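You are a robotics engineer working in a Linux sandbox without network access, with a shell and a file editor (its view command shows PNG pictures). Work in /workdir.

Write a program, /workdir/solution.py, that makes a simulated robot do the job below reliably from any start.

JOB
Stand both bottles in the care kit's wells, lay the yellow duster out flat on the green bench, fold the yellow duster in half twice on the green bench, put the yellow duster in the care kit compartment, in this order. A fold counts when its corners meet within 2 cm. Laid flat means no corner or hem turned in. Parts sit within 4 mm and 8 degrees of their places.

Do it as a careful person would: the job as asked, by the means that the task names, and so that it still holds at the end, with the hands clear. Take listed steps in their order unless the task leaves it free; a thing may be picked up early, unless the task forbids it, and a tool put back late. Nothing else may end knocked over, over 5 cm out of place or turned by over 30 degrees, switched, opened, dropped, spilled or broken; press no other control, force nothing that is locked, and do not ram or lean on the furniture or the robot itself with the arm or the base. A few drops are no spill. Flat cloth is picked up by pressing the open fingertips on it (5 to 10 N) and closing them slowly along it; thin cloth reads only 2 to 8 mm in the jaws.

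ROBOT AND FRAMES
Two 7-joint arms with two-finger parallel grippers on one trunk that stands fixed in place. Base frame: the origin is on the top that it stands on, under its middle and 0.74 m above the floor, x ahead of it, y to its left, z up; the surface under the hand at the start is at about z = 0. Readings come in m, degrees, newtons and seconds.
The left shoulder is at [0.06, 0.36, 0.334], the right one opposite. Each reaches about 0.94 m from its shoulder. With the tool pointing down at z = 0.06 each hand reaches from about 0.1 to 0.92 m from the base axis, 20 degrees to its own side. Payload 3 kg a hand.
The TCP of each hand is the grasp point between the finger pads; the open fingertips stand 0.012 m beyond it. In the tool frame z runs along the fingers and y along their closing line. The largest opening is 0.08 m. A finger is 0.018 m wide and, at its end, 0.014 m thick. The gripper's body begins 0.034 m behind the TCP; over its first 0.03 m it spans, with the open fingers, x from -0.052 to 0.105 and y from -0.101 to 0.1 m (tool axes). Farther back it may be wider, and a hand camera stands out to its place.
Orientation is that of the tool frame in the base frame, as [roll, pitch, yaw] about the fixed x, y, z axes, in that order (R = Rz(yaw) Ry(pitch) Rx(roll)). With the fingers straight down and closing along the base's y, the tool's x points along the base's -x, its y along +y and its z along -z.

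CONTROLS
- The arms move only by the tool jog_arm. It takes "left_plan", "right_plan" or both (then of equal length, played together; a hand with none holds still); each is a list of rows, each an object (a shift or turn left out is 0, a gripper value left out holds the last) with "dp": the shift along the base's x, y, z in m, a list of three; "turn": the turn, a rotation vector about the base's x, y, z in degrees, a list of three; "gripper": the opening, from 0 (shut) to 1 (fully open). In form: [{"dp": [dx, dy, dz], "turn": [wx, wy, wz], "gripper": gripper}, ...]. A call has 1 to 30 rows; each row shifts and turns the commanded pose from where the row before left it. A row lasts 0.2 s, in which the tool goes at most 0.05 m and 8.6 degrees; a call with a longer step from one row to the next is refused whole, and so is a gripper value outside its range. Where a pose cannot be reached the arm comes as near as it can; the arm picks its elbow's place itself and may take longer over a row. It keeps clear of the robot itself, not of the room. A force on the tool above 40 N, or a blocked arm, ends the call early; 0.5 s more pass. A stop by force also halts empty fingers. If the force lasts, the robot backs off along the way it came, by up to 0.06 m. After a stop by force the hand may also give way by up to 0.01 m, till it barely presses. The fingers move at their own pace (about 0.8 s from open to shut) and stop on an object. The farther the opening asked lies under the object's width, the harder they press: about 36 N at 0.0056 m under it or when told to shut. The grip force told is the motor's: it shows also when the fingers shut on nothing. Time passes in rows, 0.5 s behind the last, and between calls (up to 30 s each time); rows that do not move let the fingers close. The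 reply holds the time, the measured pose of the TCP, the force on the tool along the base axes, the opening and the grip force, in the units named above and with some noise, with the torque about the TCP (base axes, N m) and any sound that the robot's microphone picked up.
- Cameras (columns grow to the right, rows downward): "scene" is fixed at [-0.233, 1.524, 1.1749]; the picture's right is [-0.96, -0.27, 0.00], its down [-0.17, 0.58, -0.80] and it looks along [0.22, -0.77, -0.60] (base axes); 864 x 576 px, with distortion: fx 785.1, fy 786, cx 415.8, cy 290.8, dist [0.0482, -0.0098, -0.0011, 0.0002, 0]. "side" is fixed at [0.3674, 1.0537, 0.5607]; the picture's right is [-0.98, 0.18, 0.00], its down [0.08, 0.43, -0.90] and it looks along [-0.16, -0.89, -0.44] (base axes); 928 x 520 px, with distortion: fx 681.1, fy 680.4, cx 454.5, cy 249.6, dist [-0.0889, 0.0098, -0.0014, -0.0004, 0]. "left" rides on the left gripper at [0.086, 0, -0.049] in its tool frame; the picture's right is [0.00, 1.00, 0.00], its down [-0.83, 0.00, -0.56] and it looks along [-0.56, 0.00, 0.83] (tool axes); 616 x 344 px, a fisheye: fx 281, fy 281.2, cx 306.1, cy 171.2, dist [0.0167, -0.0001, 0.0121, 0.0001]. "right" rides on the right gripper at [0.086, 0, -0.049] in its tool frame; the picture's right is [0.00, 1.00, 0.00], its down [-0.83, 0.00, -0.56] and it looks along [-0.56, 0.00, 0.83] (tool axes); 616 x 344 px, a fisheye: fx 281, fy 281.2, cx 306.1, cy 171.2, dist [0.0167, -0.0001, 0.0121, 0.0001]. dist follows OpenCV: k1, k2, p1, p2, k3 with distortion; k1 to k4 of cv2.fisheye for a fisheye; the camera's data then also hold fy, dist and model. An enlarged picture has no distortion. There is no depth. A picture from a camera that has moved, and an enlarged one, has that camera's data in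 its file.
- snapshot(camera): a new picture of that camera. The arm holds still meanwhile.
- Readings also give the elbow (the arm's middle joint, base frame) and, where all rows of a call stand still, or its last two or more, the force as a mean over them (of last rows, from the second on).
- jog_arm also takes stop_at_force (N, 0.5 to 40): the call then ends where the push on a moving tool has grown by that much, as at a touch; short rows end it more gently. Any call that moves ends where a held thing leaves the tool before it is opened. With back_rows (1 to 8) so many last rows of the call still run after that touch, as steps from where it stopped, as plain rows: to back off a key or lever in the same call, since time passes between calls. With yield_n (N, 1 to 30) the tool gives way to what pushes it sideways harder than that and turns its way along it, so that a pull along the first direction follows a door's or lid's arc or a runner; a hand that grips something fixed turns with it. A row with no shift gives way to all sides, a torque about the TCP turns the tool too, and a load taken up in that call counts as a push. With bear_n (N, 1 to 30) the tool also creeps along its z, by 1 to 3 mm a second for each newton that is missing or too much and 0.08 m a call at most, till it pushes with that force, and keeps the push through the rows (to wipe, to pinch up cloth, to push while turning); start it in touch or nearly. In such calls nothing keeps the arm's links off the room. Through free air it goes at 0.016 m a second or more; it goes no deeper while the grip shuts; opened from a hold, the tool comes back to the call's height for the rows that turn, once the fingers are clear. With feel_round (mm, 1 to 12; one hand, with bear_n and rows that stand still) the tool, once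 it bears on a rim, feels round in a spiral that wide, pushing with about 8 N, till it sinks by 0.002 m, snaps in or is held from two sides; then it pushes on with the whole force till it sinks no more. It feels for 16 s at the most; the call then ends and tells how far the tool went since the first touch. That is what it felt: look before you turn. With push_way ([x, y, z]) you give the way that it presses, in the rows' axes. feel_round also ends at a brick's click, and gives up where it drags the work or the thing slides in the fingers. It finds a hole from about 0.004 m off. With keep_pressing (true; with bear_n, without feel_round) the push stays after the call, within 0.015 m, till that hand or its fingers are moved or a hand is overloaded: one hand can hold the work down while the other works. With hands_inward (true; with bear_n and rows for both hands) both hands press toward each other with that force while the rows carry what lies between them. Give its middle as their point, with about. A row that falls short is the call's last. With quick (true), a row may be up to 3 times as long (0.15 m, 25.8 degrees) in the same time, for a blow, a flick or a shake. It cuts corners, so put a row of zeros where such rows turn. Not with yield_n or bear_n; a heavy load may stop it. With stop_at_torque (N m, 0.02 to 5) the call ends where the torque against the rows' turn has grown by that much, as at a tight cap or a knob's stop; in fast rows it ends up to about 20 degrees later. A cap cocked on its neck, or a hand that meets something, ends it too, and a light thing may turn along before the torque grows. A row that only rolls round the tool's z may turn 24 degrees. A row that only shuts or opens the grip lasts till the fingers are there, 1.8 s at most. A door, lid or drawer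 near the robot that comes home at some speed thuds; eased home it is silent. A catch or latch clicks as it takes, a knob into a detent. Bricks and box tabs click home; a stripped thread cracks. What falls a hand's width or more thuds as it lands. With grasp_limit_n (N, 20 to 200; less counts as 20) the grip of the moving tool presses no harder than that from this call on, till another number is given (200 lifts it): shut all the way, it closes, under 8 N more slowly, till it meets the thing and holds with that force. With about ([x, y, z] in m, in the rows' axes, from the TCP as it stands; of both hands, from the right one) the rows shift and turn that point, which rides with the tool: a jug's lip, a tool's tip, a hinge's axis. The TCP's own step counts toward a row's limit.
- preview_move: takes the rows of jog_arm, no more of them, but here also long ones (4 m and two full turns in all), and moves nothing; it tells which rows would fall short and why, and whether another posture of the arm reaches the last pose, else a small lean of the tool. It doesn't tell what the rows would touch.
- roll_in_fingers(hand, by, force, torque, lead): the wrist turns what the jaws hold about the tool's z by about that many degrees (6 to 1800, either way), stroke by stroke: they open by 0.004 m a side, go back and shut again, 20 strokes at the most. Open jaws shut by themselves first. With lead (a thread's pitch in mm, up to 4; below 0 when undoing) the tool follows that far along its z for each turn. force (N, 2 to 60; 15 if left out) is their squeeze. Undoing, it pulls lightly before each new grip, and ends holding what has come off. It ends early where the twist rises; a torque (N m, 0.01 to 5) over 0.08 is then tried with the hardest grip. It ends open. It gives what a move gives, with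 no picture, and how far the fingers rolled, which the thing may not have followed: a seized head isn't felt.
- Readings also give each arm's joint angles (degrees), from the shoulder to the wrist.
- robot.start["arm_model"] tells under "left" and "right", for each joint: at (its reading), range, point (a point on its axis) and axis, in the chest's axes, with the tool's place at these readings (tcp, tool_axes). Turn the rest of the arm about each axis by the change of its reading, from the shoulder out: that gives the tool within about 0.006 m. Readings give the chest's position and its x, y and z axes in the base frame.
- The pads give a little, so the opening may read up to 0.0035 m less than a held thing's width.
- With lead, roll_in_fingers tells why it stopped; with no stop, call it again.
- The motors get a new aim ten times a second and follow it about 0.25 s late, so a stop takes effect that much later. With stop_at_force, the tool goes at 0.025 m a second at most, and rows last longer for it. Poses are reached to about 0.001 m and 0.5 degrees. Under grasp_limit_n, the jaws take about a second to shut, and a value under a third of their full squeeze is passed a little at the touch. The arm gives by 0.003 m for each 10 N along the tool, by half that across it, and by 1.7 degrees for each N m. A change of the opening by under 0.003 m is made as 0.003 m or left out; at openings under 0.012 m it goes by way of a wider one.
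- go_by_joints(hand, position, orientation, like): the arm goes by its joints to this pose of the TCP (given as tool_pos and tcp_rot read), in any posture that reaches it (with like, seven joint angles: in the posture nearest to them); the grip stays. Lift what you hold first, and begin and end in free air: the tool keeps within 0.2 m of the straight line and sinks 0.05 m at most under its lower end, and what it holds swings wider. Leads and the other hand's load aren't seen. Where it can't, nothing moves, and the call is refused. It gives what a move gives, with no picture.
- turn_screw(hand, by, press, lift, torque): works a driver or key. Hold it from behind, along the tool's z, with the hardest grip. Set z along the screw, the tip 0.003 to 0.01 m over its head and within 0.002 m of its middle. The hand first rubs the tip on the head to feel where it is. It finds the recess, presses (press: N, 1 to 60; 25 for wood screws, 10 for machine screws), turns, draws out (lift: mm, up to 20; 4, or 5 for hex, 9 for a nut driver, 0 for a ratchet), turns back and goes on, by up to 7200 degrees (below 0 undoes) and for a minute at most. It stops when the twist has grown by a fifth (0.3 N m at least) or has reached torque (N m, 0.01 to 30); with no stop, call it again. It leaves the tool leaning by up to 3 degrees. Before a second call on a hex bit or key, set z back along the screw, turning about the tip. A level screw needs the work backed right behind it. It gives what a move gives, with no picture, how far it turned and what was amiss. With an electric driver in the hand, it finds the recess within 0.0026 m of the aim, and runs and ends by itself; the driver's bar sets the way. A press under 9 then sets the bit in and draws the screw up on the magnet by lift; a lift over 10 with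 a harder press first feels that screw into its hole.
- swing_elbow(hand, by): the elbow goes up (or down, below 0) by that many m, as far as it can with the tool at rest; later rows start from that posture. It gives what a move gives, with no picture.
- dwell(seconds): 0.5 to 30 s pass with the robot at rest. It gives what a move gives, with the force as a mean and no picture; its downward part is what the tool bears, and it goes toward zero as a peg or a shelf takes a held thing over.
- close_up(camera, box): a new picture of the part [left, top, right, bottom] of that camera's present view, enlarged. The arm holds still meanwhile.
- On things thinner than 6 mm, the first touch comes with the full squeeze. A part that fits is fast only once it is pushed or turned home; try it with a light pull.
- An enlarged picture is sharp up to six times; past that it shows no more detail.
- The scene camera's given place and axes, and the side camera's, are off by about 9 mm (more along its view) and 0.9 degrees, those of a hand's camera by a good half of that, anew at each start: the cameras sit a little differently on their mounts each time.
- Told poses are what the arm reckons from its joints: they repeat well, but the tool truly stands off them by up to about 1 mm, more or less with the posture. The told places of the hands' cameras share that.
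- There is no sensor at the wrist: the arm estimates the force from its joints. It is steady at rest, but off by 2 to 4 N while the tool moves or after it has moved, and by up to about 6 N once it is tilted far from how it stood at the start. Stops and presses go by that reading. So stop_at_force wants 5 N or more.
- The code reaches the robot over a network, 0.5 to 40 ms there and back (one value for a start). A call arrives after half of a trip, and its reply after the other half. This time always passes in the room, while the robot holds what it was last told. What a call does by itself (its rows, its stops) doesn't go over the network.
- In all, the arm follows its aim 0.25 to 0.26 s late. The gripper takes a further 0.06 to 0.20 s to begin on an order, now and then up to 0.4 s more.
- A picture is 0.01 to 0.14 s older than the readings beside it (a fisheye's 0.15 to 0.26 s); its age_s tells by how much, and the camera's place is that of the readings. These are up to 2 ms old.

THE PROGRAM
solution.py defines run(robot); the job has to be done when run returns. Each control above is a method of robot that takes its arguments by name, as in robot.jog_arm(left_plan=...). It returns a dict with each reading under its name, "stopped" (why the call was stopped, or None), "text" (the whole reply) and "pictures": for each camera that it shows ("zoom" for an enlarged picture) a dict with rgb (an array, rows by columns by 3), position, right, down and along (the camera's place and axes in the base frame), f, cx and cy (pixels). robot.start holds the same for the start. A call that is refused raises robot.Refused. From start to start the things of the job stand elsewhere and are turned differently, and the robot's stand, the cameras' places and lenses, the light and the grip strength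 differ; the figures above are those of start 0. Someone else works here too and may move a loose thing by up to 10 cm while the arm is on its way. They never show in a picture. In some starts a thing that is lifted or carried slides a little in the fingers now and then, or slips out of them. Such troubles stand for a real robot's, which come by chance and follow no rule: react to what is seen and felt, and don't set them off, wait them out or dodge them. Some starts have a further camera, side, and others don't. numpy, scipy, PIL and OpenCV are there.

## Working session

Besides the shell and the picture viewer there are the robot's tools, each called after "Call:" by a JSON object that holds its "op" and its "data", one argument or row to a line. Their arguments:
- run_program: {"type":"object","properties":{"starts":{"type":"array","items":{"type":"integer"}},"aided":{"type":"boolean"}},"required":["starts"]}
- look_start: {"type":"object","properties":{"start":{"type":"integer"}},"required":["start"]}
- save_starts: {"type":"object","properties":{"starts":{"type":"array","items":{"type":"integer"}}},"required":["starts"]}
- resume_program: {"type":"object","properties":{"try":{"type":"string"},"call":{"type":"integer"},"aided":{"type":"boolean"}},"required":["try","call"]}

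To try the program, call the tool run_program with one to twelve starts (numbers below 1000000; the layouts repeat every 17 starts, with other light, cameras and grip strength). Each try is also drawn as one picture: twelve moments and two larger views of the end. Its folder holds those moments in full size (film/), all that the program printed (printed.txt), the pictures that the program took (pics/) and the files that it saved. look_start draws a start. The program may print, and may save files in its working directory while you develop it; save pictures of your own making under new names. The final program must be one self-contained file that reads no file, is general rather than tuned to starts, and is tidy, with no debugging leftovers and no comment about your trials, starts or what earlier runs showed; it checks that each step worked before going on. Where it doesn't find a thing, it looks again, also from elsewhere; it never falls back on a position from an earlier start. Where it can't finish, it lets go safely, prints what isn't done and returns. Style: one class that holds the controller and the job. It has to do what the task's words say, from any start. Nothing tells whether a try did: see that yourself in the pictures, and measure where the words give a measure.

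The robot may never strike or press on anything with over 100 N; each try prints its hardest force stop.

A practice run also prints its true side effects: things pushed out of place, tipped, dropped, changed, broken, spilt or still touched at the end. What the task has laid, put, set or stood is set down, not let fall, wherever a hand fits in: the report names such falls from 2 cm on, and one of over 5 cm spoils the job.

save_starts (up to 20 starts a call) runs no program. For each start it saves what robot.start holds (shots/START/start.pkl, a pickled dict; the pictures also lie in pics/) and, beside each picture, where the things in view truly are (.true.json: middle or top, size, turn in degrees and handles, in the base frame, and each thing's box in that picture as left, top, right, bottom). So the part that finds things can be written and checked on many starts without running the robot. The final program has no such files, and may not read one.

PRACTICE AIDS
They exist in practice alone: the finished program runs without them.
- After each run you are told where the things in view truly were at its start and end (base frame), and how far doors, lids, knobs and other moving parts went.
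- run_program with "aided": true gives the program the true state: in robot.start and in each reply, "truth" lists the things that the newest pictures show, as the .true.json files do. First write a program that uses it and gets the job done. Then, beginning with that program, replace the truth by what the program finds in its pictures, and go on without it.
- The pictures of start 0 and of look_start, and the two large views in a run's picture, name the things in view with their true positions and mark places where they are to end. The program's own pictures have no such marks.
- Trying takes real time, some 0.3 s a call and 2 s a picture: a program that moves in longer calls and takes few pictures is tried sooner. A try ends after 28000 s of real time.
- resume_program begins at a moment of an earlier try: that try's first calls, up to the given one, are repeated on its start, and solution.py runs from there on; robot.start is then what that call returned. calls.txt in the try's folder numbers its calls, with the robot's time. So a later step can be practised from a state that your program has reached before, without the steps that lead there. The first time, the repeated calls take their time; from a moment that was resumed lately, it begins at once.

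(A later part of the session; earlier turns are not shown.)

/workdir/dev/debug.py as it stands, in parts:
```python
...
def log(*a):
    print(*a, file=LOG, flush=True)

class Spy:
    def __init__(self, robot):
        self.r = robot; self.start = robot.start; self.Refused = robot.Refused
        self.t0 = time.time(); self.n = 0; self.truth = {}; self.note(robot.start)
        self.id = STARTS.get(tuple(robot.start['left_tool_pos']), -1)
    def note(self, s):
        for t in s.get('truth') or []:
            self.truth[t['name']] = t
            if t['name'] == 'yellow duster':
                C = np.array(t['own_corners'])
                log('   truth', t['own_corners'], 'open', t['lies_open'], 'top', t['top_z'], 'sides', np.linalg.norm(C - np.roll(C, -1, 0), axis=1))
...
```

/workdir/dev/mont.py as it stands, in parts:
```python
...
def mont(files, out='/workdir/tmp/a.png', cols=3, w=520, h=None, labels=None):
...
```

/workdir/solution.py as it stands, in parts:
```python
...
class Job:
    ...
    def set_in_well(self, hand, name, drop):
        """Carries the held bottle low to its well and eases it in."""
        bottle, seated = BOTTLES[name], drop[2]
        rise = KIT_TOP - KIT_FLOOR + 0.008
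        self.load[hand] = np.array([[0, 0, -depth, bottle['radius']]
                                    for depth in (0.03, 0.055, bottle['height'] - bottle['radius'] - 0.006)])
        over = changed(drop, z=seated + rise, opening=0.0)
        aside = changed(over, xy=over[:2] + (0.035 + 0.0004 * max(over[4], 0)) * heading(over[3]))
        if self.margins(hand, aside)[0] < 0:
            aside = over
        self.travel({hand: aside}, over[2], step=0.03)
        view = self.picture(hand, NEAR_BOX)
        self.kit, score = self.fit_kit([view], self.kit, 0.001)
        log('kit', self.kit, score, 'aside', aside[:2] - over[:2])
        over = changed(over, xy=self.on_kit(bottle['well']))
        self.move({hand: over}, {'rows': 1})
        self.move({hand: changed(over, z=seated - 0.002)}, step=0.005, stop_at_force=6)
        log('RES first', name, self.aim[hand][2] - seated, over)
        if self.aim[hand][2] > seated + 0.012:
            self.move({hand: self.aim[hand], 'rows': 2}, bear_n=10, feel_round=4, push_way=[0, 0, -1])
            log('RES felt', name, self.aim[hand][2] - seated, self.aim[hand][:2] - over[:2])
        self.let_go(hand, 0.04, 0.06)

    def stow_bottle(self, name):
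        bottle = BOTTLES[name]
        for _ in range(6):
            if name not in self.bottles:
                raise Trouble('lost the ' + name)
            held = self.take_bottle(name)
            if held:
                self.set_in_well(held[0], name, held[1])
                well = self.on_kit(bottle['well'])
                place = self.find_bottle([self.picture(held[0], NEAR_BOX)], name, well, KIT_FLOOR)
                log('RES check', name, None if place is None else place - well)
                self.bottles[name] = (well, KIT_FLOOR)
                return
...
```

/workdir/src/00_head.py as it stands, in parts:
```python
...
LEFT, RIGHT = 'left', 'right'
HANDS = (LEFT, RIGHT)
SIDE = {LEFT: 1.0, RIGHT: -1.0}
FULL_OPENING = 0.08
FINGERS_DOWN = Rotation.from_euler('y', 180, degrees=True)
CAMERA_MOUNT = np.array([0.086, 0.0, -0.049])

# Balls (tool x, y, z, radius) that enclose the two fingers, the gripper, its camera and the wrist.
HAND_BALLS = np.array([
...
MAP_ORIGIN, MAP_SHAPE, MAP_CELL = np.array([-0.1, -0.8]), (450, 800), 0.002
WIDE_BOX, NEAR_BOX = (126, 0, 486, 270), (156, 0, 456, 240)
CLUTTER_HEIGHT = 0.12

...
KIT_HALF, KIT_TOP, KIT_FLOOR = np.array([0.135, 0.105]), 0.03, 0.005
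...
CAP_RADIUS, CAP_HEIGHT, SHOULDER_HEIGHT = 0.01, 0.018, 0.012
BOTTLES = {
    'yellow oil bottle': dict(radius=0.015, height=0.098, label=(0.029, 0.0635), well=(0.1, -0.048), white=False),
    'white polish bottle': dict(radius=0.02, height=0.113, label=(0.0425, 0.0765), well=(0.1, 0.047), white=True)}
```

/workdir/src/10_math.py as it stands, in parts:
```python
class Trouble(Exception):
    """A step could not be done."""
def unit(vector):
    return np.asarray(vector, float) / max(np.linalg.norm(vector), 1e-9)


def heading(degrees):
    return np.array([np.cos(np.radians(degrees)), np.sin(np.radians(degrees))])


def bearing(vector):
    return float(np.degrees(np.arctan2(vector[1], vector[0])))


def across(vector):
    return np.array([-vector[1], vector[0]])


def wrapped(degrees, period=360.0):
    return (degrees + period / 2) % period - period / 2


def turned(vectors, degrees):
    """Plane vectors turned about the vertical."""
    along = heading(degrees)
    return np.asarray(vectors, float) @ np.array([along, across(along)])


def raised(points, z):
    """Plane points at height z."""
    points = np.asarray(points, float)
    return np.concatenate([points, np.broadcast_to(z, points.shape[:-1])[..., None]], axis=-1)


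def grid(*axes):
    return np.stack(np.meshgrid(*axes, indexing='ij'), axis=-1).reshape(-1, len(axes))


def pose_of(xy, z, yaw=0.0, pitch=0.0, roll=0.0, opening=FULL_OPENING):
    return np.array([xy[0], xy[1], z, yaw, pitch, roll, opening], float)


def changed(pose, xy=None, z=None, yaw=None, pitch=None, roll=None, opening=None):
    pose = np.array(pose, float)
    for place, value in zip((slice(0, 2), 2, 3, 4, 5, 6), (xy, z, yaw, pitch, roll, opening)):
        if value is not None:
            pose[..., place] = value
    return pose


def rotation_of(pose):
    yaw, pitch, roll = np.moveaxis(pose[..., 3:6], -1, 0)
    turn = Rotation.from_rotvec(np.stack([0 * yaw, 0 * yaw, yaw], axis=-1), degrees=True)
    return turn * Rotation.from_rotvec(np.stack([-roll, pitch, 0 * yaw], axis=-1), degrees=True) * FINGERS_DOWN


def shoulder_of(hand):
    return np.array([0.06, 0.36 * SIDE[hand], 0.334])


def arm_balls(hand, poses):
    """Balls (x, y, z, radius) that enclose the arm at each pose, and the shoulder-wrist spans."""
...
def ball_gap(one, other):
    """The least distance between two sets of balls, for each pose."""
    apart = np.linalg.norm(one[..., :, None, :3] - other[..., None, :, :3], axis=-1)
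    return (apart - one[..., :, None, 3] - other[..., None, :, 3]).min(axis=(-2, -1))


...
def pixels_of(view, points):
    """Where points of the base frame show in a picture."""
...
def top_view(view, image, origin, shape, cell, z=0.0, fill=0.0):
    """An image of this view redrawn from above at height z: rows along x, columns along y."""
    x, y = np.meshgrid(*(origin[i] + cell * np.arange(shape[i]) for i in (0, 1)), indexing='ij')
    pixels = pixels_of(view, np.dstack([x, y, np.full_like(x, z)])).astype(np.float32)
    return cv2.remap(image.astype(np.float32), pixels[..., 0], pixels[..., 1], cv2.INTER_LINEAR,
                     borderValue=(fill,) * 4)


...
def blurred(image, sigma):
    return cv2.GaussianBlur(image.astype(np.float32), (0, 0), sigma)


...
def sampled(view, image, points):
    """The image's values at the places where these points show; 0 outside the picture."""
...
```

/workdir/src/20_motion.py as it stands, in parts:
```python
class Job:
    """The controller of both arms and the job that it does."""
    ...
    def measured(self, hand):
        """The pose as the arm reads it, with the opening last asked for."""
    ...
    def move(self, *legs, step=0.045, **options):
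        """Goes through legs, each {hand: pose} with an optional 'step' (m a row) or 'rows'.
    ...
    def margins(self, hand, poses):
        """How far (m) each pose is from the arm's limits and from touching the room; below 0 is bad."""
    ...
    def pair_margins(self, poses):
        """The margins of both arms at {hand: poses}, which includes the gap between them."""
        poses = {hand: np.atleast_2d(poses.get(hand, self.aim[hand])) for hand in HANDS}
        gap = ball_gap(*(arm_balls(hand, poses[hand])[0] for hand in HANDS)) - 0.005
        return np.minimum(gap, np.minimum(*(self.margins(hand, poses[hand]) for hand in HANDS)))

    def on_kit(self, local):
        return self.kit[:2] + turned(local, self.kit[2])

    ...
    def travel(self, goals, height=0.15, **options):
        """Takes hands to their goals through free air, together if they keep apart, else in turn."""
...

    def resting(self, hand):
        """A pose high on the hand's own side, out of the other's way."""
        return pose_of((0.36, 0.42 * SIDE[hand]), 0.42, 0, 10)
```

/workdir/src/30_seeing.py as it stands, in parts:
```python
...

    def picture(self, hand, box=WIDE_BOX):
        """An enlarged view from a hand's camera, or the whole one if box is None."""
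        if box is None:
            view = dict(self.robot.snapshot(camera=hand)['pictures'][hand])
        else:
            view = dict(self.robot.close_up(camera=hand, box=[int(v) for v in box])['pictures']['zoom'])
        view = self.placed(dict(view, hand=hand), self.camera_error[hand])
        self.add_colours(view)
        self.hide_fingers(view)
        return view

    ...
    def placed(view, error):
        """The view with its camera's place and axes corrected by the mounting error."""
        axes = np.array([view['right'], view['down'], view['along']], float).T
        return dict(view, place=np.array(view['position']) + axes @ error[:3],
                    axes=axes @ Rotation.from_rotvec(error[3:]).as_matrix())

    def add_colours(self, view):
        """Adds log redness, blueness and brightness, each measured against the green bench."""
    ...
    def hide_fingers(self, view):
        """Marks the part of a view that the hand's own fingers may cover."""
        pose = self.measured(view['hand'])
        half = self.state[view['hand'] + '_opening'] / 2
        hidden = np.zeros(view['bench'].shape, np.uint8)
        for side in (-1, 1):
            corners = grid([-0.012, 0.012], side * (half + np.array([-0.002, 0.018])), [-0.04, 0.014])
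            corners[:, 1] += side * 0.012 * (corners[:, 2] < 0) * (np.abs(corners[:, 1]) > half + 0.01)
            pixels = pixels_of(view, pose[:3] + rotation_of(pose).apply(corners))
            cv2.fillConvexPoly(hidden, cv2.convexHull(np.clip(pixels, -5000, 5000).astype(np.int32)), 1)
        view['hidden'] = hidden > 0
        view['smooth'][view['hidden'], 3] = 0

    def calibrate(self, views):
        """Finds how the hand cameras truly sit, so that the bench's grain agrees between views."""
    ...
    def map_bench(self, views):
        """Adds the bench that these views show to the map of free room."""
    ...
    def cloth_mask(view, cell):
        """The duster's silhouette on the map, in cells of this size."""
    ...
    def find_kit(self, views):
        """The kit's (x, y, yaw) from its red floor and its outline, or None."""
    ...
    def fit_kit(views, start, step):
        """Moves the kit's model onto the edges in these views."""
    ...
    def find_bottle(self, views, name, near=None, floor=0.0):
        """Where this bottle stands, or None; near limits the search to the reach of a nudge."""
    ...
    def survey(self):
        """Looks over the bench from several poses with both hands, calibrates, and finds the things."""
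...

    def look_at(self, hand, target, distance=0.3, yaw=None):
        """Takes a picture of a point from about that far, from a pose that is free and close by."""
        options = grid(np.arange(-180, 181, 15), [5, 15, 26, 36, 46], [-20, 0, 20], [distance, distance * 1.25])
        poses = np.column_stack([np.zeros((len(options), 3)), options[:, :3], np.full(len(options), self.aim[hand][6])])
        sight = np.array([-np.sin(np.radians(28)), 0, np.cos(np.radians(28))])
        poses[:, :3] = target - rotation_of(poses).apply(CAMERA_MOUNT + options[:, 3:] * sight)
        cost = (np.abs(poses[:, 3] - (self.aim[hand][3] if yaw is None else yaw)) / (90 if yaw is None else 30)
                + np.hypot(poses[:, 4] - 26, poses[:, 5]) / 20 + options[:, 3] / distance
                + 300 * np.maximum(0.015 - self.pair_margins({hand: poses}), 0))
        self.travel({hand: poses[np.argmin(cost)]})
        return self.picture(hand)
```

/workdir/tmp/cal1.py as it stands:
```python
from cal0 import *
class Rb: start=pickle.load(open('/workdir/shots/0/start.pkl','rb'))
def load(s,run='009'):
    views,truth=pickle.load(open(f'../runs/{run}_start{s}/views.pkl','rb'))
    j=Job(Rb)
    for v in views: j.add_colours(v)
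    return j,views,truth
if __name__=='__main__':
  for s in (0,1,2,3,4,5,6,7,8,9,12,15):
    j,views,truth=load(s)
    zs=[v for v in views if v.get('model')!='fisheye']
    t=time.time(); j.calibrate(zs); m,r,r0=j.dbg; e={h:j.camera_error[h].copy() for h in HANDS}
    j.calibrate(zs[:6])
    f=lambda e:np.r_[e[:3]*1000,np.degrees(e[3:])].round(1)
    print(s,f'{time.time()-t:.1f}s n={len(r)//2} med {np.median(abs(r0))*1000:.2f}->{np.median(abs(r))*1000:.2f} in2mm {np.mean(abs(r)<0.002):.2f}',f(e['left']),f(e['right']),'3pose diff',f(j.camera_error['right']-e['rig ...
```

View /workdir/tmp/a.png

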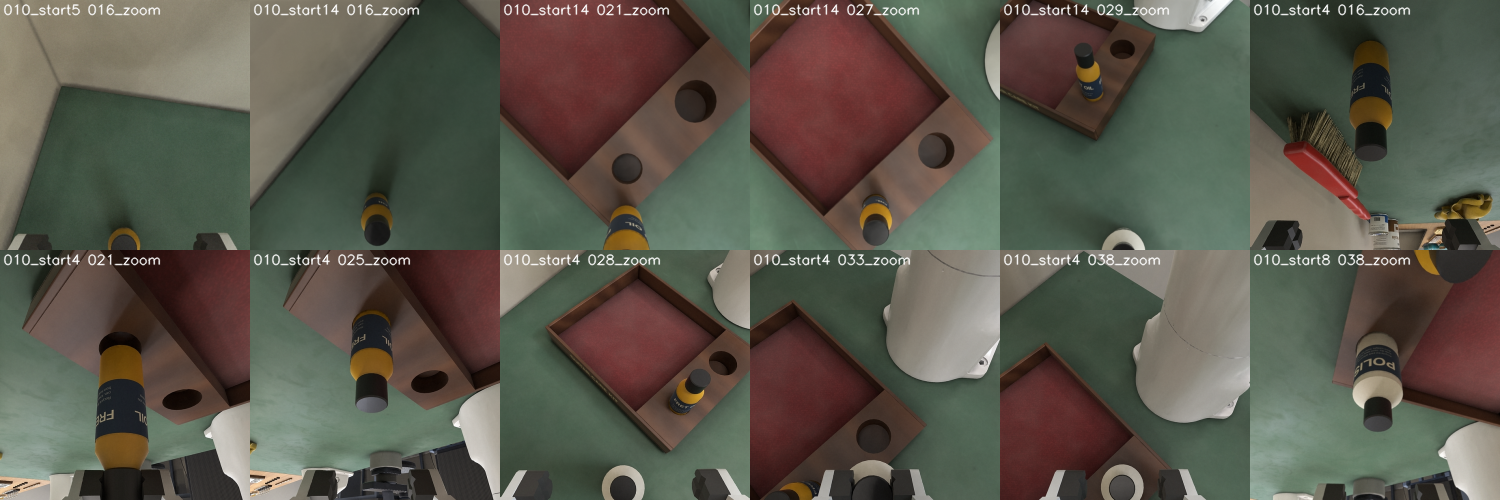

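```bash
cd /workdir; python3 - <<'E'
s=open('src/00_head.py').read()
s=s.replace("WIDE_BOX, NEAR_BOX = (126, 0, 486, 270), (156, 0, 456, 240)\n","")
s+='''
DUSTER = 0.3
'''
open('src/00_head.py','w').write(s)
s=open('src/30_seeing.py').read()
a=s.index("    def picture("); b=s.index("        view = self.placed(dict(view")
s=s[:a]+'''    def picture(self, hand, target=None, width=360):
        """An enlarged view, so many pixels of the hand's camera wide, around a point if one is given."""
        camera = self.robot.start['pictures'][hand]
        size = np.array(camera['rgb'].shape[1::-1])
        middle = size * [0.5, 0.39]
        if target is not None:
            pose = self.measured(hand)
            rotation = rotation_of(pose)
            middle = pixels_of(dict(camera, place=pose[:3] + rotation.apply(CAMERA_MOUNT),
                                    axes=rotation.apply(CAMERA_AXES).T), target)
        middle = np.clip(middle, [width / 2, 40], size - [width / 2, 40])
        half = np.minimum(width / 2, np.minimum(middle, size - middle))
        box = [int(value) for value in (*(middle - half), *(middle + half))]
        view = self.robot.close_up(camera=hand, box=box)['pictures']['zoom']
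'''+s[b:]
s=s.replace("""    def look_at(self, hand, target, distance=0.3, yaw=None):""","""    def look_at(self, hand, target, distance=0.3, yaw=None, width=300, clear=True):""")
s=s.replace("""                + 300 * np.maximum(0.015 - self.pair_margins({hand: poses}), 0))
        self.travel({hand: poses[np.argmin(cost)]})
        return self.picture(hand)
""","""                + 300 * np.maximum(0.012 - self.pair_margins({hand: poses, **aside}), 0))
        self.travel({hand: poses[np.argmin(cost)], **aside})
        return self.picture(hand, target, width)
""").replace("""        cost = (np.abs(poses[:, 3] - (self.aim""","""        aside = {OTHER[hand]: self.resting(OTHER[hand])} if clear else {}
        cost = (np.abs(poses[:, 3] - (self.aim""").replace("np.full(len(options), self.aim[hand][6])","np.full(len(options), FULL_OPENING)").replace("[distance, distance * 1.25]","[distance, distance * 1.12]")
open('src/30_seeing.py','w').write(s)
s=open('src/00_head.py').read()
s=s.replace("SIDE = {","OTHER = {LEFT: RIGHT, RIGHT: LEFT}\nSIDE = {").replace("CAMERA_MOUNT = np.array([0.086, 0.0, -0.049])\n","CAMERA_MOUNT = np.array([0.086, 0.0, -0.049])\nCAMERA_AXES = np.array([[0, 1, 0], [-0.827, 0, -0.562], [-0.562, 0, 0.827]])\n")
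open('src/00_head.py','w').write(s)
s=open('src/10_math.py').read()
s=s.replace("def shoulder_of(hand):","""def drawn_back(pose, distance):
    \"\"\"The pose moved back along the fingers.\"\"\"
    pose = np.array(pose, float)
    pose[..., :3] -= distance * rotation_of(pose).apply([0, 0, 1])
    return pose


def shoulder_of(hand):""")
open('src/10_math.py','w').write(s)
s=open('src/20_motion.py').read()
s=s.replace("    def resting(self, hand):","""    def eased(self, hand, pose, rolls=(0,)):
        \"\"\"The pose with the least lean that keeps the arm within its reach and off the room.\"\"\"
        leans = grid(np.arange(-40.0, 61.0, 4.0), np.array(rolls, float))
        poses = changed(np.tile(pose, (len(leans), 1)), pitch=leans[:, 0], roll=leans[:, 1])
        cost = np.linalg.norm(leans - pose[4:6], axis=1) + 5000 * np.maximum(0.012 - self.margins(hand, poses), 0)
        return poses[np.argmin(cost)]

    def resting(self, hand):""")
s=s.replace("return pose_of((0.36, 0.42 * SIDE[hand]), 0.42, 0, 10)","return pose_of((0.38, 0.4 * SIDE[hand]), 0.34, 0, 10)")
open('src/20_motion.py','w').write(s)
E
cat > src/40_bottles.py <<'E'

    # ------------------------------------------------------------------ bottles

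    def plan_carry(self, name):
        """The hand, and its poses at the bottle's cap and in the well, for carrying it upright."""
        bottle, (place, floor) = BOTTLES[name], self.bottles[name]
        well, grip = self.on_kit(bottle['well']), bottle['height'] - 0.004
        others, self.bottles = self.bottles, {key: spot for key, spot in self.bottles.items() if key != name}
        yaws, plans = np.arange(-180.0, 181.0, 10.0), []
        for hand, pitch in itertools.product(HANDS, range(-40, 65, 10)):
            picks = np.array([pose_of(place, floor + grip, yaw, pitch, opening=0.06) for yaw in yaws])
            drops = np.array([pose_of(well, KIT_FLOOR + grip, yaw, pitch, opening=0.04) for yaw in yaws])
            lacks = [np.maximum(0.011 - np.min([self.margins(hand, stage) for stage in (
                poses, changed(poses, z=poses[0, 2] + 0.04), drawn_back(poses, 0.05))], axis=0), 0)
                for poses in (picks, drops)]
            cost = (300 * np.add.outer(*lacks) + np.abs(np.subtract.outer(yaws, yaws)) / 150
                    + np.abs(yaws - self.aim[hand][3])[:, None] / 200 + abs(pitch) / (40 if pitch > 0 else 25)
                    + (1.5 if hand == LEFT else 0))
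            pick, drop = np.unravel_index(np.argmin(cost), cost.shape)
            plans.append((cost.min(), hand, picks[pick], drops[drop]))
        self.bottles = others
        return min(plans, key=lambda plan: plan[0])[1:]

    def take_bottle(self, name):
        """Grips the bottle by its cap. Returns the hand and its pose in the well, or None."""
        hand, pick, drop = self.plan_carry(name)
        self.travel({hand: changed(drawn_back(pick, 0.05), opening=FULL_OPENING), OTHER[hand]: self.resting(OTHER[hand])})
        place, floor = self.bottles.pop(name)
        seen = self.find_bottle([self.picture(hand, pick[:3] - [0, 0, 0.03], 260)], name, place, floor)
        if seen is None:
            return None
        if np.linalg.norm(seen - place) > 0.015:
            self.bottles[name] = (seen, floor)
            return None
        pick = changed(pick, xy=seen)
        if self.move({hand: drawn_back(pick, 0.035)}, {hand: pick, 'step': 0.02}, {'rows': 1}):
            self.move({hand: changed(pick, opening=0.03)}, {hand: changed(pick, opening=0.0)}, {'rows': 1})
        if self.holds_cap(hand):
            return hand, drop
        self.let_go(hand, 0.06)
        return None

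    def holds_cap(self, hand):
        return abs(self.state[hand + '_opening'] - 2 * CAP_RADIUS) < 0.005 and self.aim[hand][6] == 0

    def let_go(self, hand, opening):
        """Opens the jaws where they are and draws the hand back."""
        self.load.pop(hand, None)
        pose = changed(self.aim[hand], opening=opening)
        self.move({hand: pose}, {hand: drawn_back(pose, 0.05), 'step': 0.025}, {'rows': 1})

    def set_in_well(self, hand, name, drop):
        """Carries the held bottle low to its well and eases it in."""
        bottle, seated = BOTTLES[name], drop[2]
        self.load[hand] = np.array([[0, 0, -depth, bottle['radius']]
                                    for depth in (0.03, 0.055, bottle['height'] - bottle['radius'] - 0.006)])
        over = changed(drop, z=seated + KIT_TOP - KIT_FLOOR + 0.008, opening=0.0)
        aside = changed(over, xy=over[:2] + (0.035 + 0.0004 * max(over[4], 0)) * heading(over[3]))
        if self.margins(hand, aside)[0] < 0:
            aside = over
        self.travel({hand: aside}, over[2], step=0.03)
        view = self.picture(hand, raised(over[:2], KIT_TOP), 320)
        self.kit, score = self.fit_kit([view], self.kit, 0.001)
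        log('kit', self.kit, score, 'aside', aside[:2] - over[:2])
        over = changed(over, xy=self.on_kit(bottle['well']))
        self.move({hand: over}, {'rows': 1})
        self.move({hand: changed(over, z=seated - 0.002)}, step=0.005, stop_at_force=6)
        log('RES first', name, self.aim[hand][2] - seated, over)
        if self.aim[hand][2] > seated + 0.012:
            self.move({hand: self.aim[hand], 'rows': 2}, bear_n=10, feel_round=4, push_way=[0, 0, -1])
            log('RES felt', name, self.aim[hand][2] - seated, self.aim[hand][:2] - over[:2])

    def look_for_bottle(self, name, near):
        """Looks for a bottle from above where it last was, then from elsewhere."""
        views = []
        for target, yaw in ((near, None), (near, 60), (self.kit[:2], 0), ((0.42, -0.15), 0)):
            views.append(self.look_at(RIGHT, raised(target, 0.05), 0.33, yaw, 360))
            place = self.find_bottle(views[-2:], name, near if len(views) < 3 else None)
            if place is not None:
                self.bottles[name] = (place, 0.0)
                return
        raise Trouble('the ' + name + ' is not to be seen standing')

    def stow_bottle(self, name):
        """Stands a bottle in its well, and sees that it stands there."""
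        bottle, last = BOTTLES[name], np.array([0.45, -0.3])
        for _ in range(6):
            if name not in self.bottles:
                self.look_for_bottle(name, last)
            last = self.bottles[name][0]
            held = self.take_bottle(name)
            if not held:
                continue
            hand, drop = held
            try:
                self.set_in_well(hand, name, drop)
            except Trouble:
                if self.holds_cap(hand):
                    raise
            last = self.aim[hand][:2]
            self.let_go(hand, 0.04)
            well = self.on_kit(bottle['well'])
            if np.linalg.norm(last - well) < 0.02:
                view = self.picture(hand, raised(well, 0.07), 260)
                place = self.find_bottle([view], name, well, KIT_FLOOR)
                log('RES check', name, None if place is None else place - well)
                if place is not None and np.linalg.norm(place - well) < 0.007:
                    self.bottles[name] = (well, KIT_FLOOR)
                    return
        raise Trouble('the ' + name + ' is not in its well')
E
cat > src/50_cloth.py <<'E'

    # ------------------------------------------------------------------ seeing the duster

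    def see_duster(self, near):
        """The duster's outline as seen from above; looks again if it isn't seen whole."""
        targets = [near, near, (0.38, 0.3), (0.38, -0.1)]
        for attempt in range(len(targets)):
            target = np.array(targets[attempt])
            hand = LEFT if target[1] > -0.08 else RIGHT
            view = self.look_at(hand, raised(target, 0.0), 0.46 + 0.03 * attempt, 0, 310 + 16 * attempt)
            mask = self.cloth_mask(view, 0.001)
            if not mask.any():
                continue
            outline = max(cv2.findContours(mask, cv2.RETR_EXTERNAL, cv2.CHAIN_APPROX_NONE)[0], key=len)
            outline = MAP_ORIGIN + 0.001 * outline[:, 0, ::-1]
            middle = (outline.min(axis=0) + outline.max(axis=0)) / 2
            beyond = outline + 0.006 * (outline - middle) / np.linalg.norm(outline - middle, axis=1, keepdims=True)
            if sampled(view, view['smooth'], raised(beyond, 0.0))[:, 3].min() > 0.5:
                return self.described(view, outline)
            targets.insert(attempt + 1, middle)
        raise Trouble('the duster is not to be seen')

    @staticmethod
    def described(view, outline):
        """Area, middle and convex corners of an outline, which runs anticlockwise with points 2 mm apart."""
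        area = cv2.contourArea(outline.astype(np.float32), True)
        outline = outline if area > 0 else outline[::-1]
        outline = np.mean([np.roll(outline, shift, axis=0) for shift in (-1, 0, 1)], axis=0)
        length = np.cumsum(np.linalg.norm(outline - np.roll(outline, 1, axis=0), axis=1))
        steps = np.arange(0, length[-1], 0.002)
        outline = np.column_stack([np.interp(steps, length, column, period=length[-1]) for column in outline.T])
        count = len(outline)
        before, after = (np.roll(outline, shift, axis=0) - outline for shift in (8, -8))
        angles = (np.degrees(np.arctan2(*before.T[::-1]) - np.arctan2(*after.T[::-1]))) % 360
        corners = []
        for index in np.flatnonzero((angles < 135) & (angles <= np.min(
                [np.roll(angles, shift) for shift in range(-7, 8)], axis=0))):
            lines, runs = [], []
            for way in (1, -1):
                points = outline[(index + way * np.arange(3, count // 2)) % count]
                run = 8
                while run < min(len(points), 160):
                    off = (points[:run] - points[0]) @ across(unit(points[run] - points[0]))
                    bend = unit(points[run] - points[run - 5]) @ unit(points[run - 5] - points[max(run - 25, 0)])
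                    if np.abs(off).max() > 0.002 + 0.00008 * run or bend < 0.8:
                        break
                    run += 1
                near = points[:int(np.clip(run - 3, 6, 25))]
                direction = np.linalg.svd(near - near.mean(axis=0))[2][0]
                lines.append((near.mean(axis=0), direction * np.sign(direction @ (near[-1] - near[0]))))
                runs.append(points[max(run - 3, 0)])
            (first, along), (second, back) = lines
            angle = (bearing(back) - bearing(along)) % 360
            point = outline[index]
            if 30 < angle < 150:
                point = first + along * ((second - first) @ across(back)) / (along @ across(back))
            blunt = np.linalg.norm(outline - point, axis=1).min()
            corners.append(dict(tip=outline[index], point=point if blunt < 0.012 else outline[index], blunt=blunt,
                                angle=angle, sides=(along, back), ends=runs,
                                inward=unit(unit(before[index]) + unit(after[index]))))
        shading = np.linalg.norm(blurred(view['smooth'][..., :3], 0.5) - blurred(view['smooth'][..., :3], 2.5), axis=2)
        shading = (shading / np.linalg.norm(view['smooth'][..., :3], axis=2).clip(0.05)).astype(np.float32)
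        for corner in corners:
            patch = corner['point'] + grid(*[np.arange(0.007, 0.045, 0.001)] * 2) @ np.array(corner['sides'])
            corner['rough'] = np.percentile(sampled(view, shading, raised(patch, 0.002)), 97)
            corner['runs'] = [np.linalg.norm(end - corner['point']) for end in corner['ends']]
        return dict(outline=outline, area=abs(area) / DUSTER ** 2, corners=corners, view=view,
                    middle=(outline.min(axis=0) + outline.max(axis=0)) / 2)

    # ------------------------------------------------------------------ handling the duster

    def ground_room(self, points):
        """How far points on the bench are from anything that stands on it."""
        cells = np.clip(np.rint((points - MAP_ORIGIN) / MAP_CELL).astype(int), 0, np.array(MAP_SHAPE) - 1)
        off_kit = np.maximum(np.abs(turned(points - self.kit[:2], -self.kit[2])) - KIT_HALF, 0)
        return np.minimum(self.room[cells[..., 0], cells[..., 1]], np.linalg.norm(off_kit, axis=-1))

    def pinch_options(self, hand, spot):
        """Poses, with their costs, in which a hand can pinch at a spot (place, closing line, play, opening)."""
        place, closing, play, opening = spot
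        turns = np.arange(-play, play + 1, 15.0)
        options = grid(turns, bearing(closing) - 90 + np.array([-360, -180, 0, 180, 360]), np.arange(-24.0, 49.0, 4.0))
        options = options[np.abs(options[:, 0] + options[:, 1]) < 200]
        poses = np.array([pose_of(place, 0.014, turn + yaw, pitch, opening=opening) for turn, yaw, pitch in options])
        margin = np.minimum(self.margins(hand, poses), self.margins(hand, changed(poses, z=0.1)))
        cost = (np.abs(options[:, 0]) / 60 + np.abs(poses[:, 3]) / 150 + (poses[:, 4] / 20) ** 2
                + 400 * np.maximum(0.008 - margin, 0))
        best = np.argsort(cost)[:60]
        return poses[best], cost[best]

    def plan_pinches(self, spots):
        """The cost and {hand: pose} of the best way to pinch at one spot or two, and {hand: index of its spot}."""
        plans = []
        for hands in itertools.permutations(HANDS, len(spots)):
            poses, costs = zip(*(self.pinch_options(hand, spot) for hand, spot in zip(hands, spots)))
            cost = costs[0]
            if len(spots) == 2:
                balls = [arm_balls(hand, option)[0] for hand, option in zip(hands, poses)]
                cost = np.add.outer(*costs) + 400 * np.maximum(0.02 - ball_gap(balls[0][:, None], balls[1][None]), 0)
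                cost += 3 * max(0, SIDE[hands[0]] * unit(spots[1][0] - spots[0][0])[1])
            best = np.unravel_index(np.argmin(cost), cost.shape)
            plans.append((cost.min(), {hand: option[i] for hand, option, i in zip(hands, poses, best)},
                          {hand: i for i, hand in enumerate(hands)}))
        return min(plans, key=lambda plan: plan[0])

    @staticmethod
    def touch_height(pose):
        """The TCP's height when the fingertips touch the bare bench."""
        return 0.012 * np.cos(np.radians(pose[4])) + 0.007 * abs(np.sin(np.radians(pose[4])))

    def holds_cloth(self, hand):
        return self.aim[hand][6] == 0 and self.state[hand + '_opening'] > 0.0008

    def pinch(self, poses, clear=0.012):
        """Presses the open fingertips on the cloth and closes them. Returns whether all hands hold it."""
        goals = {OTHER[hand]: self.resting(OTHER[hand]) for hand in poses if not self.holds_cloth(OTHER[hand])}
        self.travel({**goals, **{hand: changed(pose, z=0.06 + clear) for hand, pose in poses.items()}}, 0.13)
        self.move({**{hand: changed(pose, z=self.touch_height(pose) + clear) for hand, pose in poses.items()},
                   'step': 0.025})
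        for hand, pose in poses.items():
            self.move({hand: changed(pose, z=self.touch_height(pose) - 0.003)}, step=0.004, stop_at_force=5)
        log('touch', {h: round(self.aim[h][2] - self.touch_height(poses[h]), 4) for h in poses})
        pressed = {hand: changed(pose, z=self.measured(hand)[2] - self.V['press']) for hand, pose in poses.items()}
        widest = max(pose[6] for pose in poses.values())
        shares = [*np.arange(1, 0.013 / widest, -0.009 / widest), 0.0, 0.0]
        for _ in range(3):
            if self.move(*({hand: changed(pose, opening=pose[6] * share) for hand, pose in pressed.items()}
                           for share in shares)):
                break
            pressed = {hand: changed(pose, z=pose[2] + 0.001) for hand, pose in pressed.items()}
            shares = [0.0, 0.0]
        self.move({hand: changed(self.aim[hand], z=0.035, opening=0.0) for hand in poses}, step=0.012)
        log('RES pinch', {h: (self.state[h + '_opening'], poses[h][[0, 1, 3, 4, 6]]) for h in poses})
        return all(self.holds_cloth(hand) for hand in poses)

    def drop_cloth(self):
        """Lowers whatever cloth is held to the bench, opens the jaws and lifts the hands."""
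        hands = [hand for hand in HANDS if self.aim[hand][6] == 0]
        low = {hand: self.eased(hand, changed(self.aim[hand], z=0.022)) if self.holds_cloth(hand) else self.aim[hand]
               for hand in hands}
        self.move(low, {hand: changed(pose, opening=0.04) for hand, pose in low.items()},
                  {hand: changed(pose, z=max(pose[2], 0.1), opening=0.04) for hand, pose in low.items()})

    def place_for(self, depth, width, wish):
        """The middle of a free patch of bench, depth along x and width along y, close to the wished one."""
        middles = grid(np.arange(0.3, 0.5, 0.01), np.arange(-0.1, 0.3, 0.01))
        patch = grid(np.linspace(-depth / 2, depth / 2, 12), np.linspace(-width / 2, width / 2, 12))
        room = self.ground_room(middles[:, None] + patch).min(axis=1)
        return middles[np.argmin(np.linalg.norm(middles - wish, axis=1) + 5 * np.maximum(0.06 - room, 0))]

    def hang_out(self, spot):
        """Lifts the duster by one spot and trails it out along y, which brings a corner to its far end."""
        _, poses, _ = self.plan_pinches([spot])
        (hand, pose), = poses.items()
        middle = self.place_for(0.16, 0.44, (0.4, 0.05))
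        if not self.pinch(poses, 0.03):
            self.drop_cloth()
            return pose[:2]
        side = np.array([0, SIDE[hand]])
        stops = [(pose[:2], 0.15), ((pose[:2] + middle) / 2, 0.4), (middle - 0.22 * side, 0.44), (middle - 0.17 * side, 0.38),
                 (middle + 0.12 * side, 0.1), (middle + 0.22 * side, 0.022)]
        self.move(*({hand: self.eased(hand, changed(pose, xy=xy, z=z, pitch=0, opening=0.0), range(-32, 33, 8))}
                    for xy, z in stops))
        self.drop_cloth()
        return middle

    def spread(self, spots, poses, hem):
        """Lifts the duster by two spots, stretches it between the hands and lays it down along x."""
        line = poses[LEFT][:2] - poses[RIGHT][:2]
        apart, turn = np.linalg.norm(line), wrapped(90 - bearing(line))
        centre = (poses[LEFT][:2] + poses[RIGHT][:2]) / 2
        way = 1.0 if hem is None else -np.sign(turned(hem, turn)[0])
        depth = DUSTER if apart < 0.33 else 0.25
        middle = self.place_for(depth, apart + 0.04, (0.41, 0.02))
        if not self.pinch(poses, 0.012 if hem is not None else 0.02):
            self.drop_cloth()
            return centre

        def both(xy, z, share=1.0, rolls=range(-24, 25, 8)):
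            offset = apart / 2 * heading(90 - turn * (1 - share))
            return {hand: self.eased(hand, pose_of(xy + SIDE[hand] * offset, z, poses[hand][3] + turn * share,
                                                   opening=0.0), rolls) for hand in HANDS}

        begin, end = (middle + [sign * way * depth / 2, 0] for sign in (-1, 1))
        begin, end, top = begin - [0.02 * way, 0], end - [0.01 * way, 0], depth + 0.035
        lift = [both(centre + (begin - centre) * share, z, share) for share, z in ((0, 0.12), (0.33, 0.26), (0.66, top), (1, top))]
        if not self.move(*lift):
            self.drop_cloth()
            return centre
        if not self.V['known']:
            wide = changed(self.aim[LEFT], xy=self.aim[LEFT][:2] + [0, min(0.06, 0.41 - apart)])
            self.move({LEFT: wide}, step=0.005, stop_at_force=6)
            log('RES stretch', round(apart, 3), round(self.aim[LEFT][1] - self.aim[RIGHT][1], 3))
            apart = self.aim[LEFT][1] - self.aim[RIGHT][1] - 0.004
        lay = [both(begin + (end - begin) * share, z) for share, z in ((0.12, top - 0.045), (0.5, top * 0.5), (0.85, 0.07))]
        low = both(end, 0.02, rolls=(0,))
        if not self.move(*lay, low, step=0.035):
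            self.drop_cloth()
            return middle
        self.release(low, {hand: unit([way, SIDE[hand]]) for hand in HANDS})
        return middle

    def release(self, poses, outward):
        V = self.V
        low = {hand: changed(pose, z=self.touch_height(pose) + V['rz']) for hand, pose in poses.items()}
        self.move(low, step=0.003)
        opened = {hand: changed(pose, opening=V['ro']) for hand, pose in low.items()}
        swept = {hand: changed(pose, xy=pose[:2] + V['sweep'] * outward[hand]) for hand, pose in opened.items()}
        self.move(opened, {**swept, 'step': 0.012}, {hand: changed(pose, z=0.08) for hand, pose in swept.items()})

    def tip_spot(self, duster, tip):
        """A pinch across the outline's tip."""
        outline = duster['outline']
        inward = unit(outline[np.linalg.norm(outline - tip, axis=1) < 0.05].mean(axis=0) - tip)
        return tip + 0.018 * inward, across(inward), 45, 0.05

    def corner_spot(self, corner, side):
        """A pinch in a corner, for carrying the hem on this side of it."""
        along, other = corner['sides'][side], corner['sides'][1 - side]
        V = self.V
        if V['mode'] == 'along':
            return corner['point'] + (V['b'] + V['w'] / 2) * along + V['c'] * other, along, 0, V['w']
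        if V['mode'] == 'across':
            return corner['point'] + (V['b'] + V['w'] / 2) * other + V['c'] * along, other, 0, V['w']
        diagonal = unit(along + other)
        return corner['point'] + (V['b'] + V['w'] / 2) * diagonal, diagonal, 0, V['w']

    def spread_options(self, duster):
        """(merit, spots, direction from the hem into the cloth, both are corners) of hems that can be carried."""
        def merit(corner):
            return (1 - abs(corner['angle'] - 90) / 40 - corner['blunt'] / 0.012 - corner['rough'] / 0.12
                    - max(0, 0.05 - min(corner['runs'])) / 0.05)

        options = []
        for corner, side in itertools.product(duster['corners'], (0, 1)):
            run, end = corner['runs'][side], corner['ends'][side]
            if merit(corner) < -0.2 or not 0.17 < run < 0.325:
                continue
            along = unit(end - corner['point'])
            inward = across(along) * (1, -1)[side]
            mate = min(duster['corners'], key=lambda other: np.linalg.norm(other['point'] - end))
            length = np.linalg.norm(mate['point'] - corner['point'])
            if np.linalg.norm(mate['point'] - end) < 0.03 and merit(mate) > -0.2 and length > 0.26:
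                options.append((merit(corner) + merit(mate) + 1 - abs(length - DUSTER) / 0.03,
                                [self.corner_spot(corner, side), self.corner_spot(mate, 1 - side)], inward, True))
            else:
                spot = (end - 0.012 * along + 0.012 * inward, along, 45, 0.045)
                options.append((merit(corner) - abs(run - 0.29) / 0.1, [self.corner_spot(corner, side), spot], inward, False))
        return options

    def open_up(self, duster):
        """One move toward a flat duster. Returns where it then lies."""
        plans = []
        for merit, spots, inward, known in self.spread_options(duster):
            cost, poses, _ = self.plan_pinches(spots)
            log('  option', round(merit, 2), round(cost, 2), known, spots[0][0], spots[1][0])
            if cost < 8:
                plans.append((merit - cost / 8, spots, poses, inward, known))
        if plans:
            _, spots, poses, inward, known = max(plans, key=lambda plan: plan[0])
            self.V['known'] = known
            self.note(duster, 'corners' if known else 'hem', poses)
            return self.spread(spots, poses, inward)
        outline = duster['outline'][::2]
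        apart = np.linalg.norm(outline[:, None] - outline, axis=2)
        spots = [self.tip_spot(duster, outline[index]) for index in np.unravel_index(np.argmax(apart), apart.shape)]
        cost, poses, _ = self.plan_pinches(spots)
        if apart.max() > 0.32 and cost < 8:
            self.V['known'] = False
            self.note(duster, 'tips', poses)
            return self.spread(spots, poses, None)
        if self.trailing is not None:
            spot = min(spots, key=lambda spot: np.linalg.norm(spot[0] - self.trailing))
        else:
            spot = max(spots, key=lambda spot: spot[0][1])
        self.note(duster, 'hang', self.plan_pinches([spot])[1])
        middle = self.hang_out(spot)
        self.trailing = 2 * middle - self.aim[min(HANDS, key=lambda h: self.aim[h][2])][:2]
        return middle
E
cat >> dev/debug.py <<'E'

def note(self, duster, what, poses=None):
    self.count = getattr(self, 'count', 0) + 1
    v = duster['view']; mid = duster['middle']; cell = 0.001; o = mid - 0.24
    im = np.clip(top_view(v, v['rgb'], o, (480, 480), cell, 0.002), 0, 255).astype(np.uint8)[..., ::-1].copy()
    px = lambda p: tuple(int(round(t)) for t in ((np.asarray(p)[:2] - o) / cell)[::-1])
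    T = self.robot.truth.get('yellow duster')
    if T:
        for c in T['own_corners']: cv2.circle(im, px(c), 5, (0, 0, 255), 1, cv2.LINE_AA)
    for h, p in (poses or {}).items():
        u = heading(p[3] + 90) * p[6] / 2
        cv2.line(im, px(p[:2] - u), px(p[:2] + u), (255, 0, 0) if h == LEFT else (255, 0, 255), 2, cv2.LINE_AA)
    cv2.putText(im, f"{self.robot.id}.{self.count} {what} a={duster['area']:.2f} T={T['lies_open'] if T else '-'}", (3, 470), 0, 0.8, (255, 255, 255), 2, cv2.LINE_AA)
    cv2.imwrite(f'n{self.count:02d}.jpg', im)
    log('RES note', self.count, what, round(duster['area'], 3), T['lies_open'] if T else '', 'call', self.robot.n, 'rt', round(time.time() - self.robot.t0))
    keep = {k: v[k] for k in v if k not in ('red', 'blue', 'light', 'bench', 'yellow', 'smooth')}
    pickle.dump(dict(view=keep, truth=T, kit=self.kit, bottles=self.bottles, walls=self.walls, room=None if self.room is None else self.room.astype(np.float16), err=self.camera_error, bench=self.bench_colour, aim=self.aim, call=self.robot.n), open(f'n{self.count:02d}.pkl', 'wb'))
Job.note = note
E
sed -i "s/            if t\['name'\] == 'yellow duster':/            if t['name'] == 'yellow duster' and t['own_corners'] != getattr(self, 'last', 0) and s.get('pictures'):\n                self.last = t['own_corners']/; s/        self.r = robot; self.start/        self.last = 0; self.r = robot; self.start/" dev/debug.py
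cat > dev/e_flat.py <<'E'

VARIANTS = [dict(mode=m, w=w, b=b, c=c, rz=rz, ro=ro, sweep=sw, press=0.0015, known=False) for m, w, b, c, rz, ro, sw in [
    ('along', 0.036, 0.005, 0.009, 0.005, 0.03, 0.0), ('along', 0.036, 0.005, 0.009, 0.0005, 0.04, 0.0), ('along', 0.036, 0.005, 0.009, 0.003, 0.03, 0.04),
    ('across', 0.03, 0.003, 0.009, 0.005, 0.03, 0.0), ('across', 0.03, 0.003, 0.009, 0.003, 0.03, 0.04), ('diag', 0.034, 0.005, 0.0, 0.003, 0.03, 0.04)]]
def run(robot):
    j = Job(Spy(robot)); j.trailing = None
    j.V = VARIANTS[[0, 1, 2, 3, 4, 5, 6, 7, 9, 11, 14, 15].index(j.robot.id) % 6]; log('RES variant', j.V)
    j.survey()
    for name in BOTTLES:
        j.stow_bottle(name)
    near = np.array([0.36, 0.28])
    for k in range(7):
        d = j.see_duster(near)
        j.map_bench([d['view']])
        if k == 6 or time.time() - j.robot.t0 > 700: break
        near = j.open_up(d)
    j.note(d, 'end')
E
dev/build.sh dev/e_flat.py; cat > dev/fake.py <<'E'
"""a kinematic stand-in for the robot: replays a picture, to catch slips of the pen offline"""
import sys,os,pickle,numpy as np
from scipy.spatial.transform import Rotation
class Fake:
    Refused=Exception
    def __init__(s,start):
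        s.start=start; s.s={k:v for k,v in start.items() if k!='pictures'}; s.rows=0
    def jog_arm(s,**kw):
        st=dict(s.s); st['stopped']=None; st['text']=''
        for h in ('left','right'):
            if h+'_plan' in kw:
                assert 1<=len(kw[h+'_plan'])<=30
                p=np.array(st[h+'_tool_pos']); r=Rotation.from_euler('xyz',st[h+'_tcp_rot'],degrees=True)
                for row in kw[h+'_plan']:
                    assert np.linalg.norm(row['dp'])<=0.05 and np.linalg.norm(row['turn'])<=8.6,row
                    p=p+row['dp']; r=Rotation.from_rotvec(row['turn'],degrees=True)*r
                    st[h+'_opening']=max(row['gripper']*0.08,0.002)
                st[h+'_tool_pos']=p.round(4).tolist(); st[h+'_tcp_rot']=r.as_euler('xyz',degrees=True).tolist(); n=len(kw[h+'_plan'])
        st['clock']+=0.2*n+0.5; s.s=st
        return st
E
cd tmp; cat > off1.py <<'E'
from cal1 import *
from fake import Fake
import json,glob,solution
ims=[]
for run,s,pic in (('004',13,'011'),('004',13,'023'),('004',13,'035'),('004',0,'020'),('006',13,'063'),('004',5,'037')):
    j0,views,truth=load(0); zs=j0.calibrate([v for v in views if v.get('model')!='fisheye'])
    j=Job(Spy(Fake(Rb.start))); j.bench_colour=j0.bench_colour; j.kit=j0.find_kit(zs); j.map_bench(zs); j.V=VARIANTS[0]; j.trailing=None
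    f=f'../runs/{run}_start{s}/pics/{pic}_zoom'; v=json.load(open(f+'.json')); v['rgb']=cv2.imread(f+'.png')[...,::-1].copy(); v['hand']='left'
    v=j.placed(v,np.zeros(6)); j.bench_colour={}; j.add_colours(v)
    m=j.cloth_mask(v,0.001); o=max(cv2.findContours(m,cv2.RETR_EXTERNAL,cv2.CHAIN_APPROX_NONE)[0],key=len); o=MAP_ORIGIN+0.001*o[:,0,::-1]
    d=j.described(v,o); t=time.time()
    for c in d['corners']: print('   ',c['point'],round(c['angle']),round(c['blunt'],4),np.round(c['runs'],3),round(c['rough'],3))
    print(j.open_up(d),j.state['clock'],round(time.time()-t,1)); ims.append(cv2.imread('n01.jpg'))
mont(ims,cols=6,w=260)
E
python3 off1.py; grep -E 'option|note' log.txt
```

```text
1129 solution.py
    [ 0.392 -0.066] 89 0.0042 [0.048 0.017] 0.073
    [ 0.444 -0.075] 80 0.0041 [0.108 0.048] 0.073
    [0.466 0.01 ] 77 0.0028 [0.025 0.023] 0.286
    [0.502 0.026] 38 0.0144 [0.04  0.014] 0.315
    [0.487 0.066] 111 0.0012 [0.016 0.04 ] 0.169
    [0.426 0.269] 122 0.0021 [0.041 0.04 ] 0.045
    [0.388 0.256] 145 0.0009 [0.145 0.037] 0.025
    [0.317 0.129] 101 0.0031 [0.017 0.149] 0.026
[0.41 0.02] 22.100000000000005 0.2
    [ 0.37  -0.041] 89 0.0014 [0.138 0.062] 0.023
    [ 0.516 -0.177] 89 0.0035 [0.044 0.127] 0.092
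    [ 0.564 -0.158] 49 0.008 [0.046 0.018] 0.03
    [0.585 0.153] 114 0.0026 [0.025 0.028] 0.09
    [0.537 0.168] 82 0.0034 [0.068 0.015] 0.082
    [0.376 0.081] 90 0.0017 [0.08  0.147] 0.022
[0.41 0.02] 21.500000000000004 0.2
    [ 0.281 -0.067] 125 0.0007 [0.013 0.267] 0.022
    [ 0.285 -0.1  ] 81 0.0022 [0.238 0.026] 0.027
    [ 0.531 -0.111] 90 0.0007 [0.031 0.014] 0.132
    [0.519 0.187] 107 0.0017 [0.029 0.022] 0.134
    [0.282 0.202] 90 0.0017 [0.269 0.211] 0.021
[0.41 0.02] 20.700000000000003 0.3
    [0.291 0.074] 37 0.0019 [0.033 0.077] 0.019
    [0.295 0.03 ] 121 0.0011 [0.04  0.016] 0.025
    [ 0.37  -0.061] 53 0.0115 [0.028 0.039] 0.278
    [0.428 0.266] 88 0.0043 [0.08  0.056] 0.064
    [0.366 0.32 ] 102 0.0019 [0.036 0.078] 0.154
    [0.238 0.153] 90 0.0014 [0.014 0.03 ] 0.033
[0.41 0.02] 21.1 0.2
    [ 0.314 -0.111] 62 0.0097 [0.021 0.035] 0.072
    [ 0.538 -0.14 ] 86 0.0029 [0.31  0.217] 0.042
    [0.549 0.171] 87 0.0013 [0.261 0.308] 0.046
    [0.287 0.188] 94 0.0015 [0.276 0.261] 0.022
[0.41 0.02] 17.0 0.5
    [0.279 0.096] 88 0.002 [0.047 0.132] 0.038
    [0.324 0.07 ] 154 0.0 [0.013 0.052] 0.25
    [0.344 0.071] 132 0.0019 [0.011 0.015] 0.315
    [0.418 0.086] 47 0.0158 [0.064 0.013] 0.031
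    [0.515 0.197] 85 0.0016 [0.109 0.055] 0.106
    [0.447 0.28 ] 127 0.0008 [0.042 0.104] 0.037
    [0.421 0.283] 40 0.0047 [0.032 0.017] 0.114
    [0.376 0.314] 98 0.0049 [0.051 0.033] 0.101
[0.4  0.05] 16.1 0.2
RES note 1 tips 0.393  call 0 rt 1
RES note 1 tips 0.503  call 0 rt 1
  option -0.64 1.63 False [ 0.31  -0.095] [ 0.511 -0.09 ]
  option 0.47 1.02 False [0.289 0.178] [ 0.294 -0.055]
  option -0.11 7.65 False [0.304 0.191] [0.476 0.157]
RES note 1 hem 0.84  call 0 rt 1
RES note 1 tips 0.371  call 0 rt 1
  option 1.35 0.07 True [ 0.531 -0.116] [0.539 0.148]
  option -0.42 1.97 False [ 0.516 -0.127] [ 0.338 -0.092]
  option 0.78 6.37 True [0.526 0.163] [0.309 0.179]
  option 1.35 0.07 True [0.539 0.148] [ 0.531 -0.116]
  option 0.46 0.67 False [0.294 0.165] [ 0.299 -0.076]
  option 0.78 6.37 True [0.309 0.179] [0.526 0.163]
RES note 1 corners 0.879  call 0 rt 1
RES note 1 hang 0.359  call 0 rt 1
```

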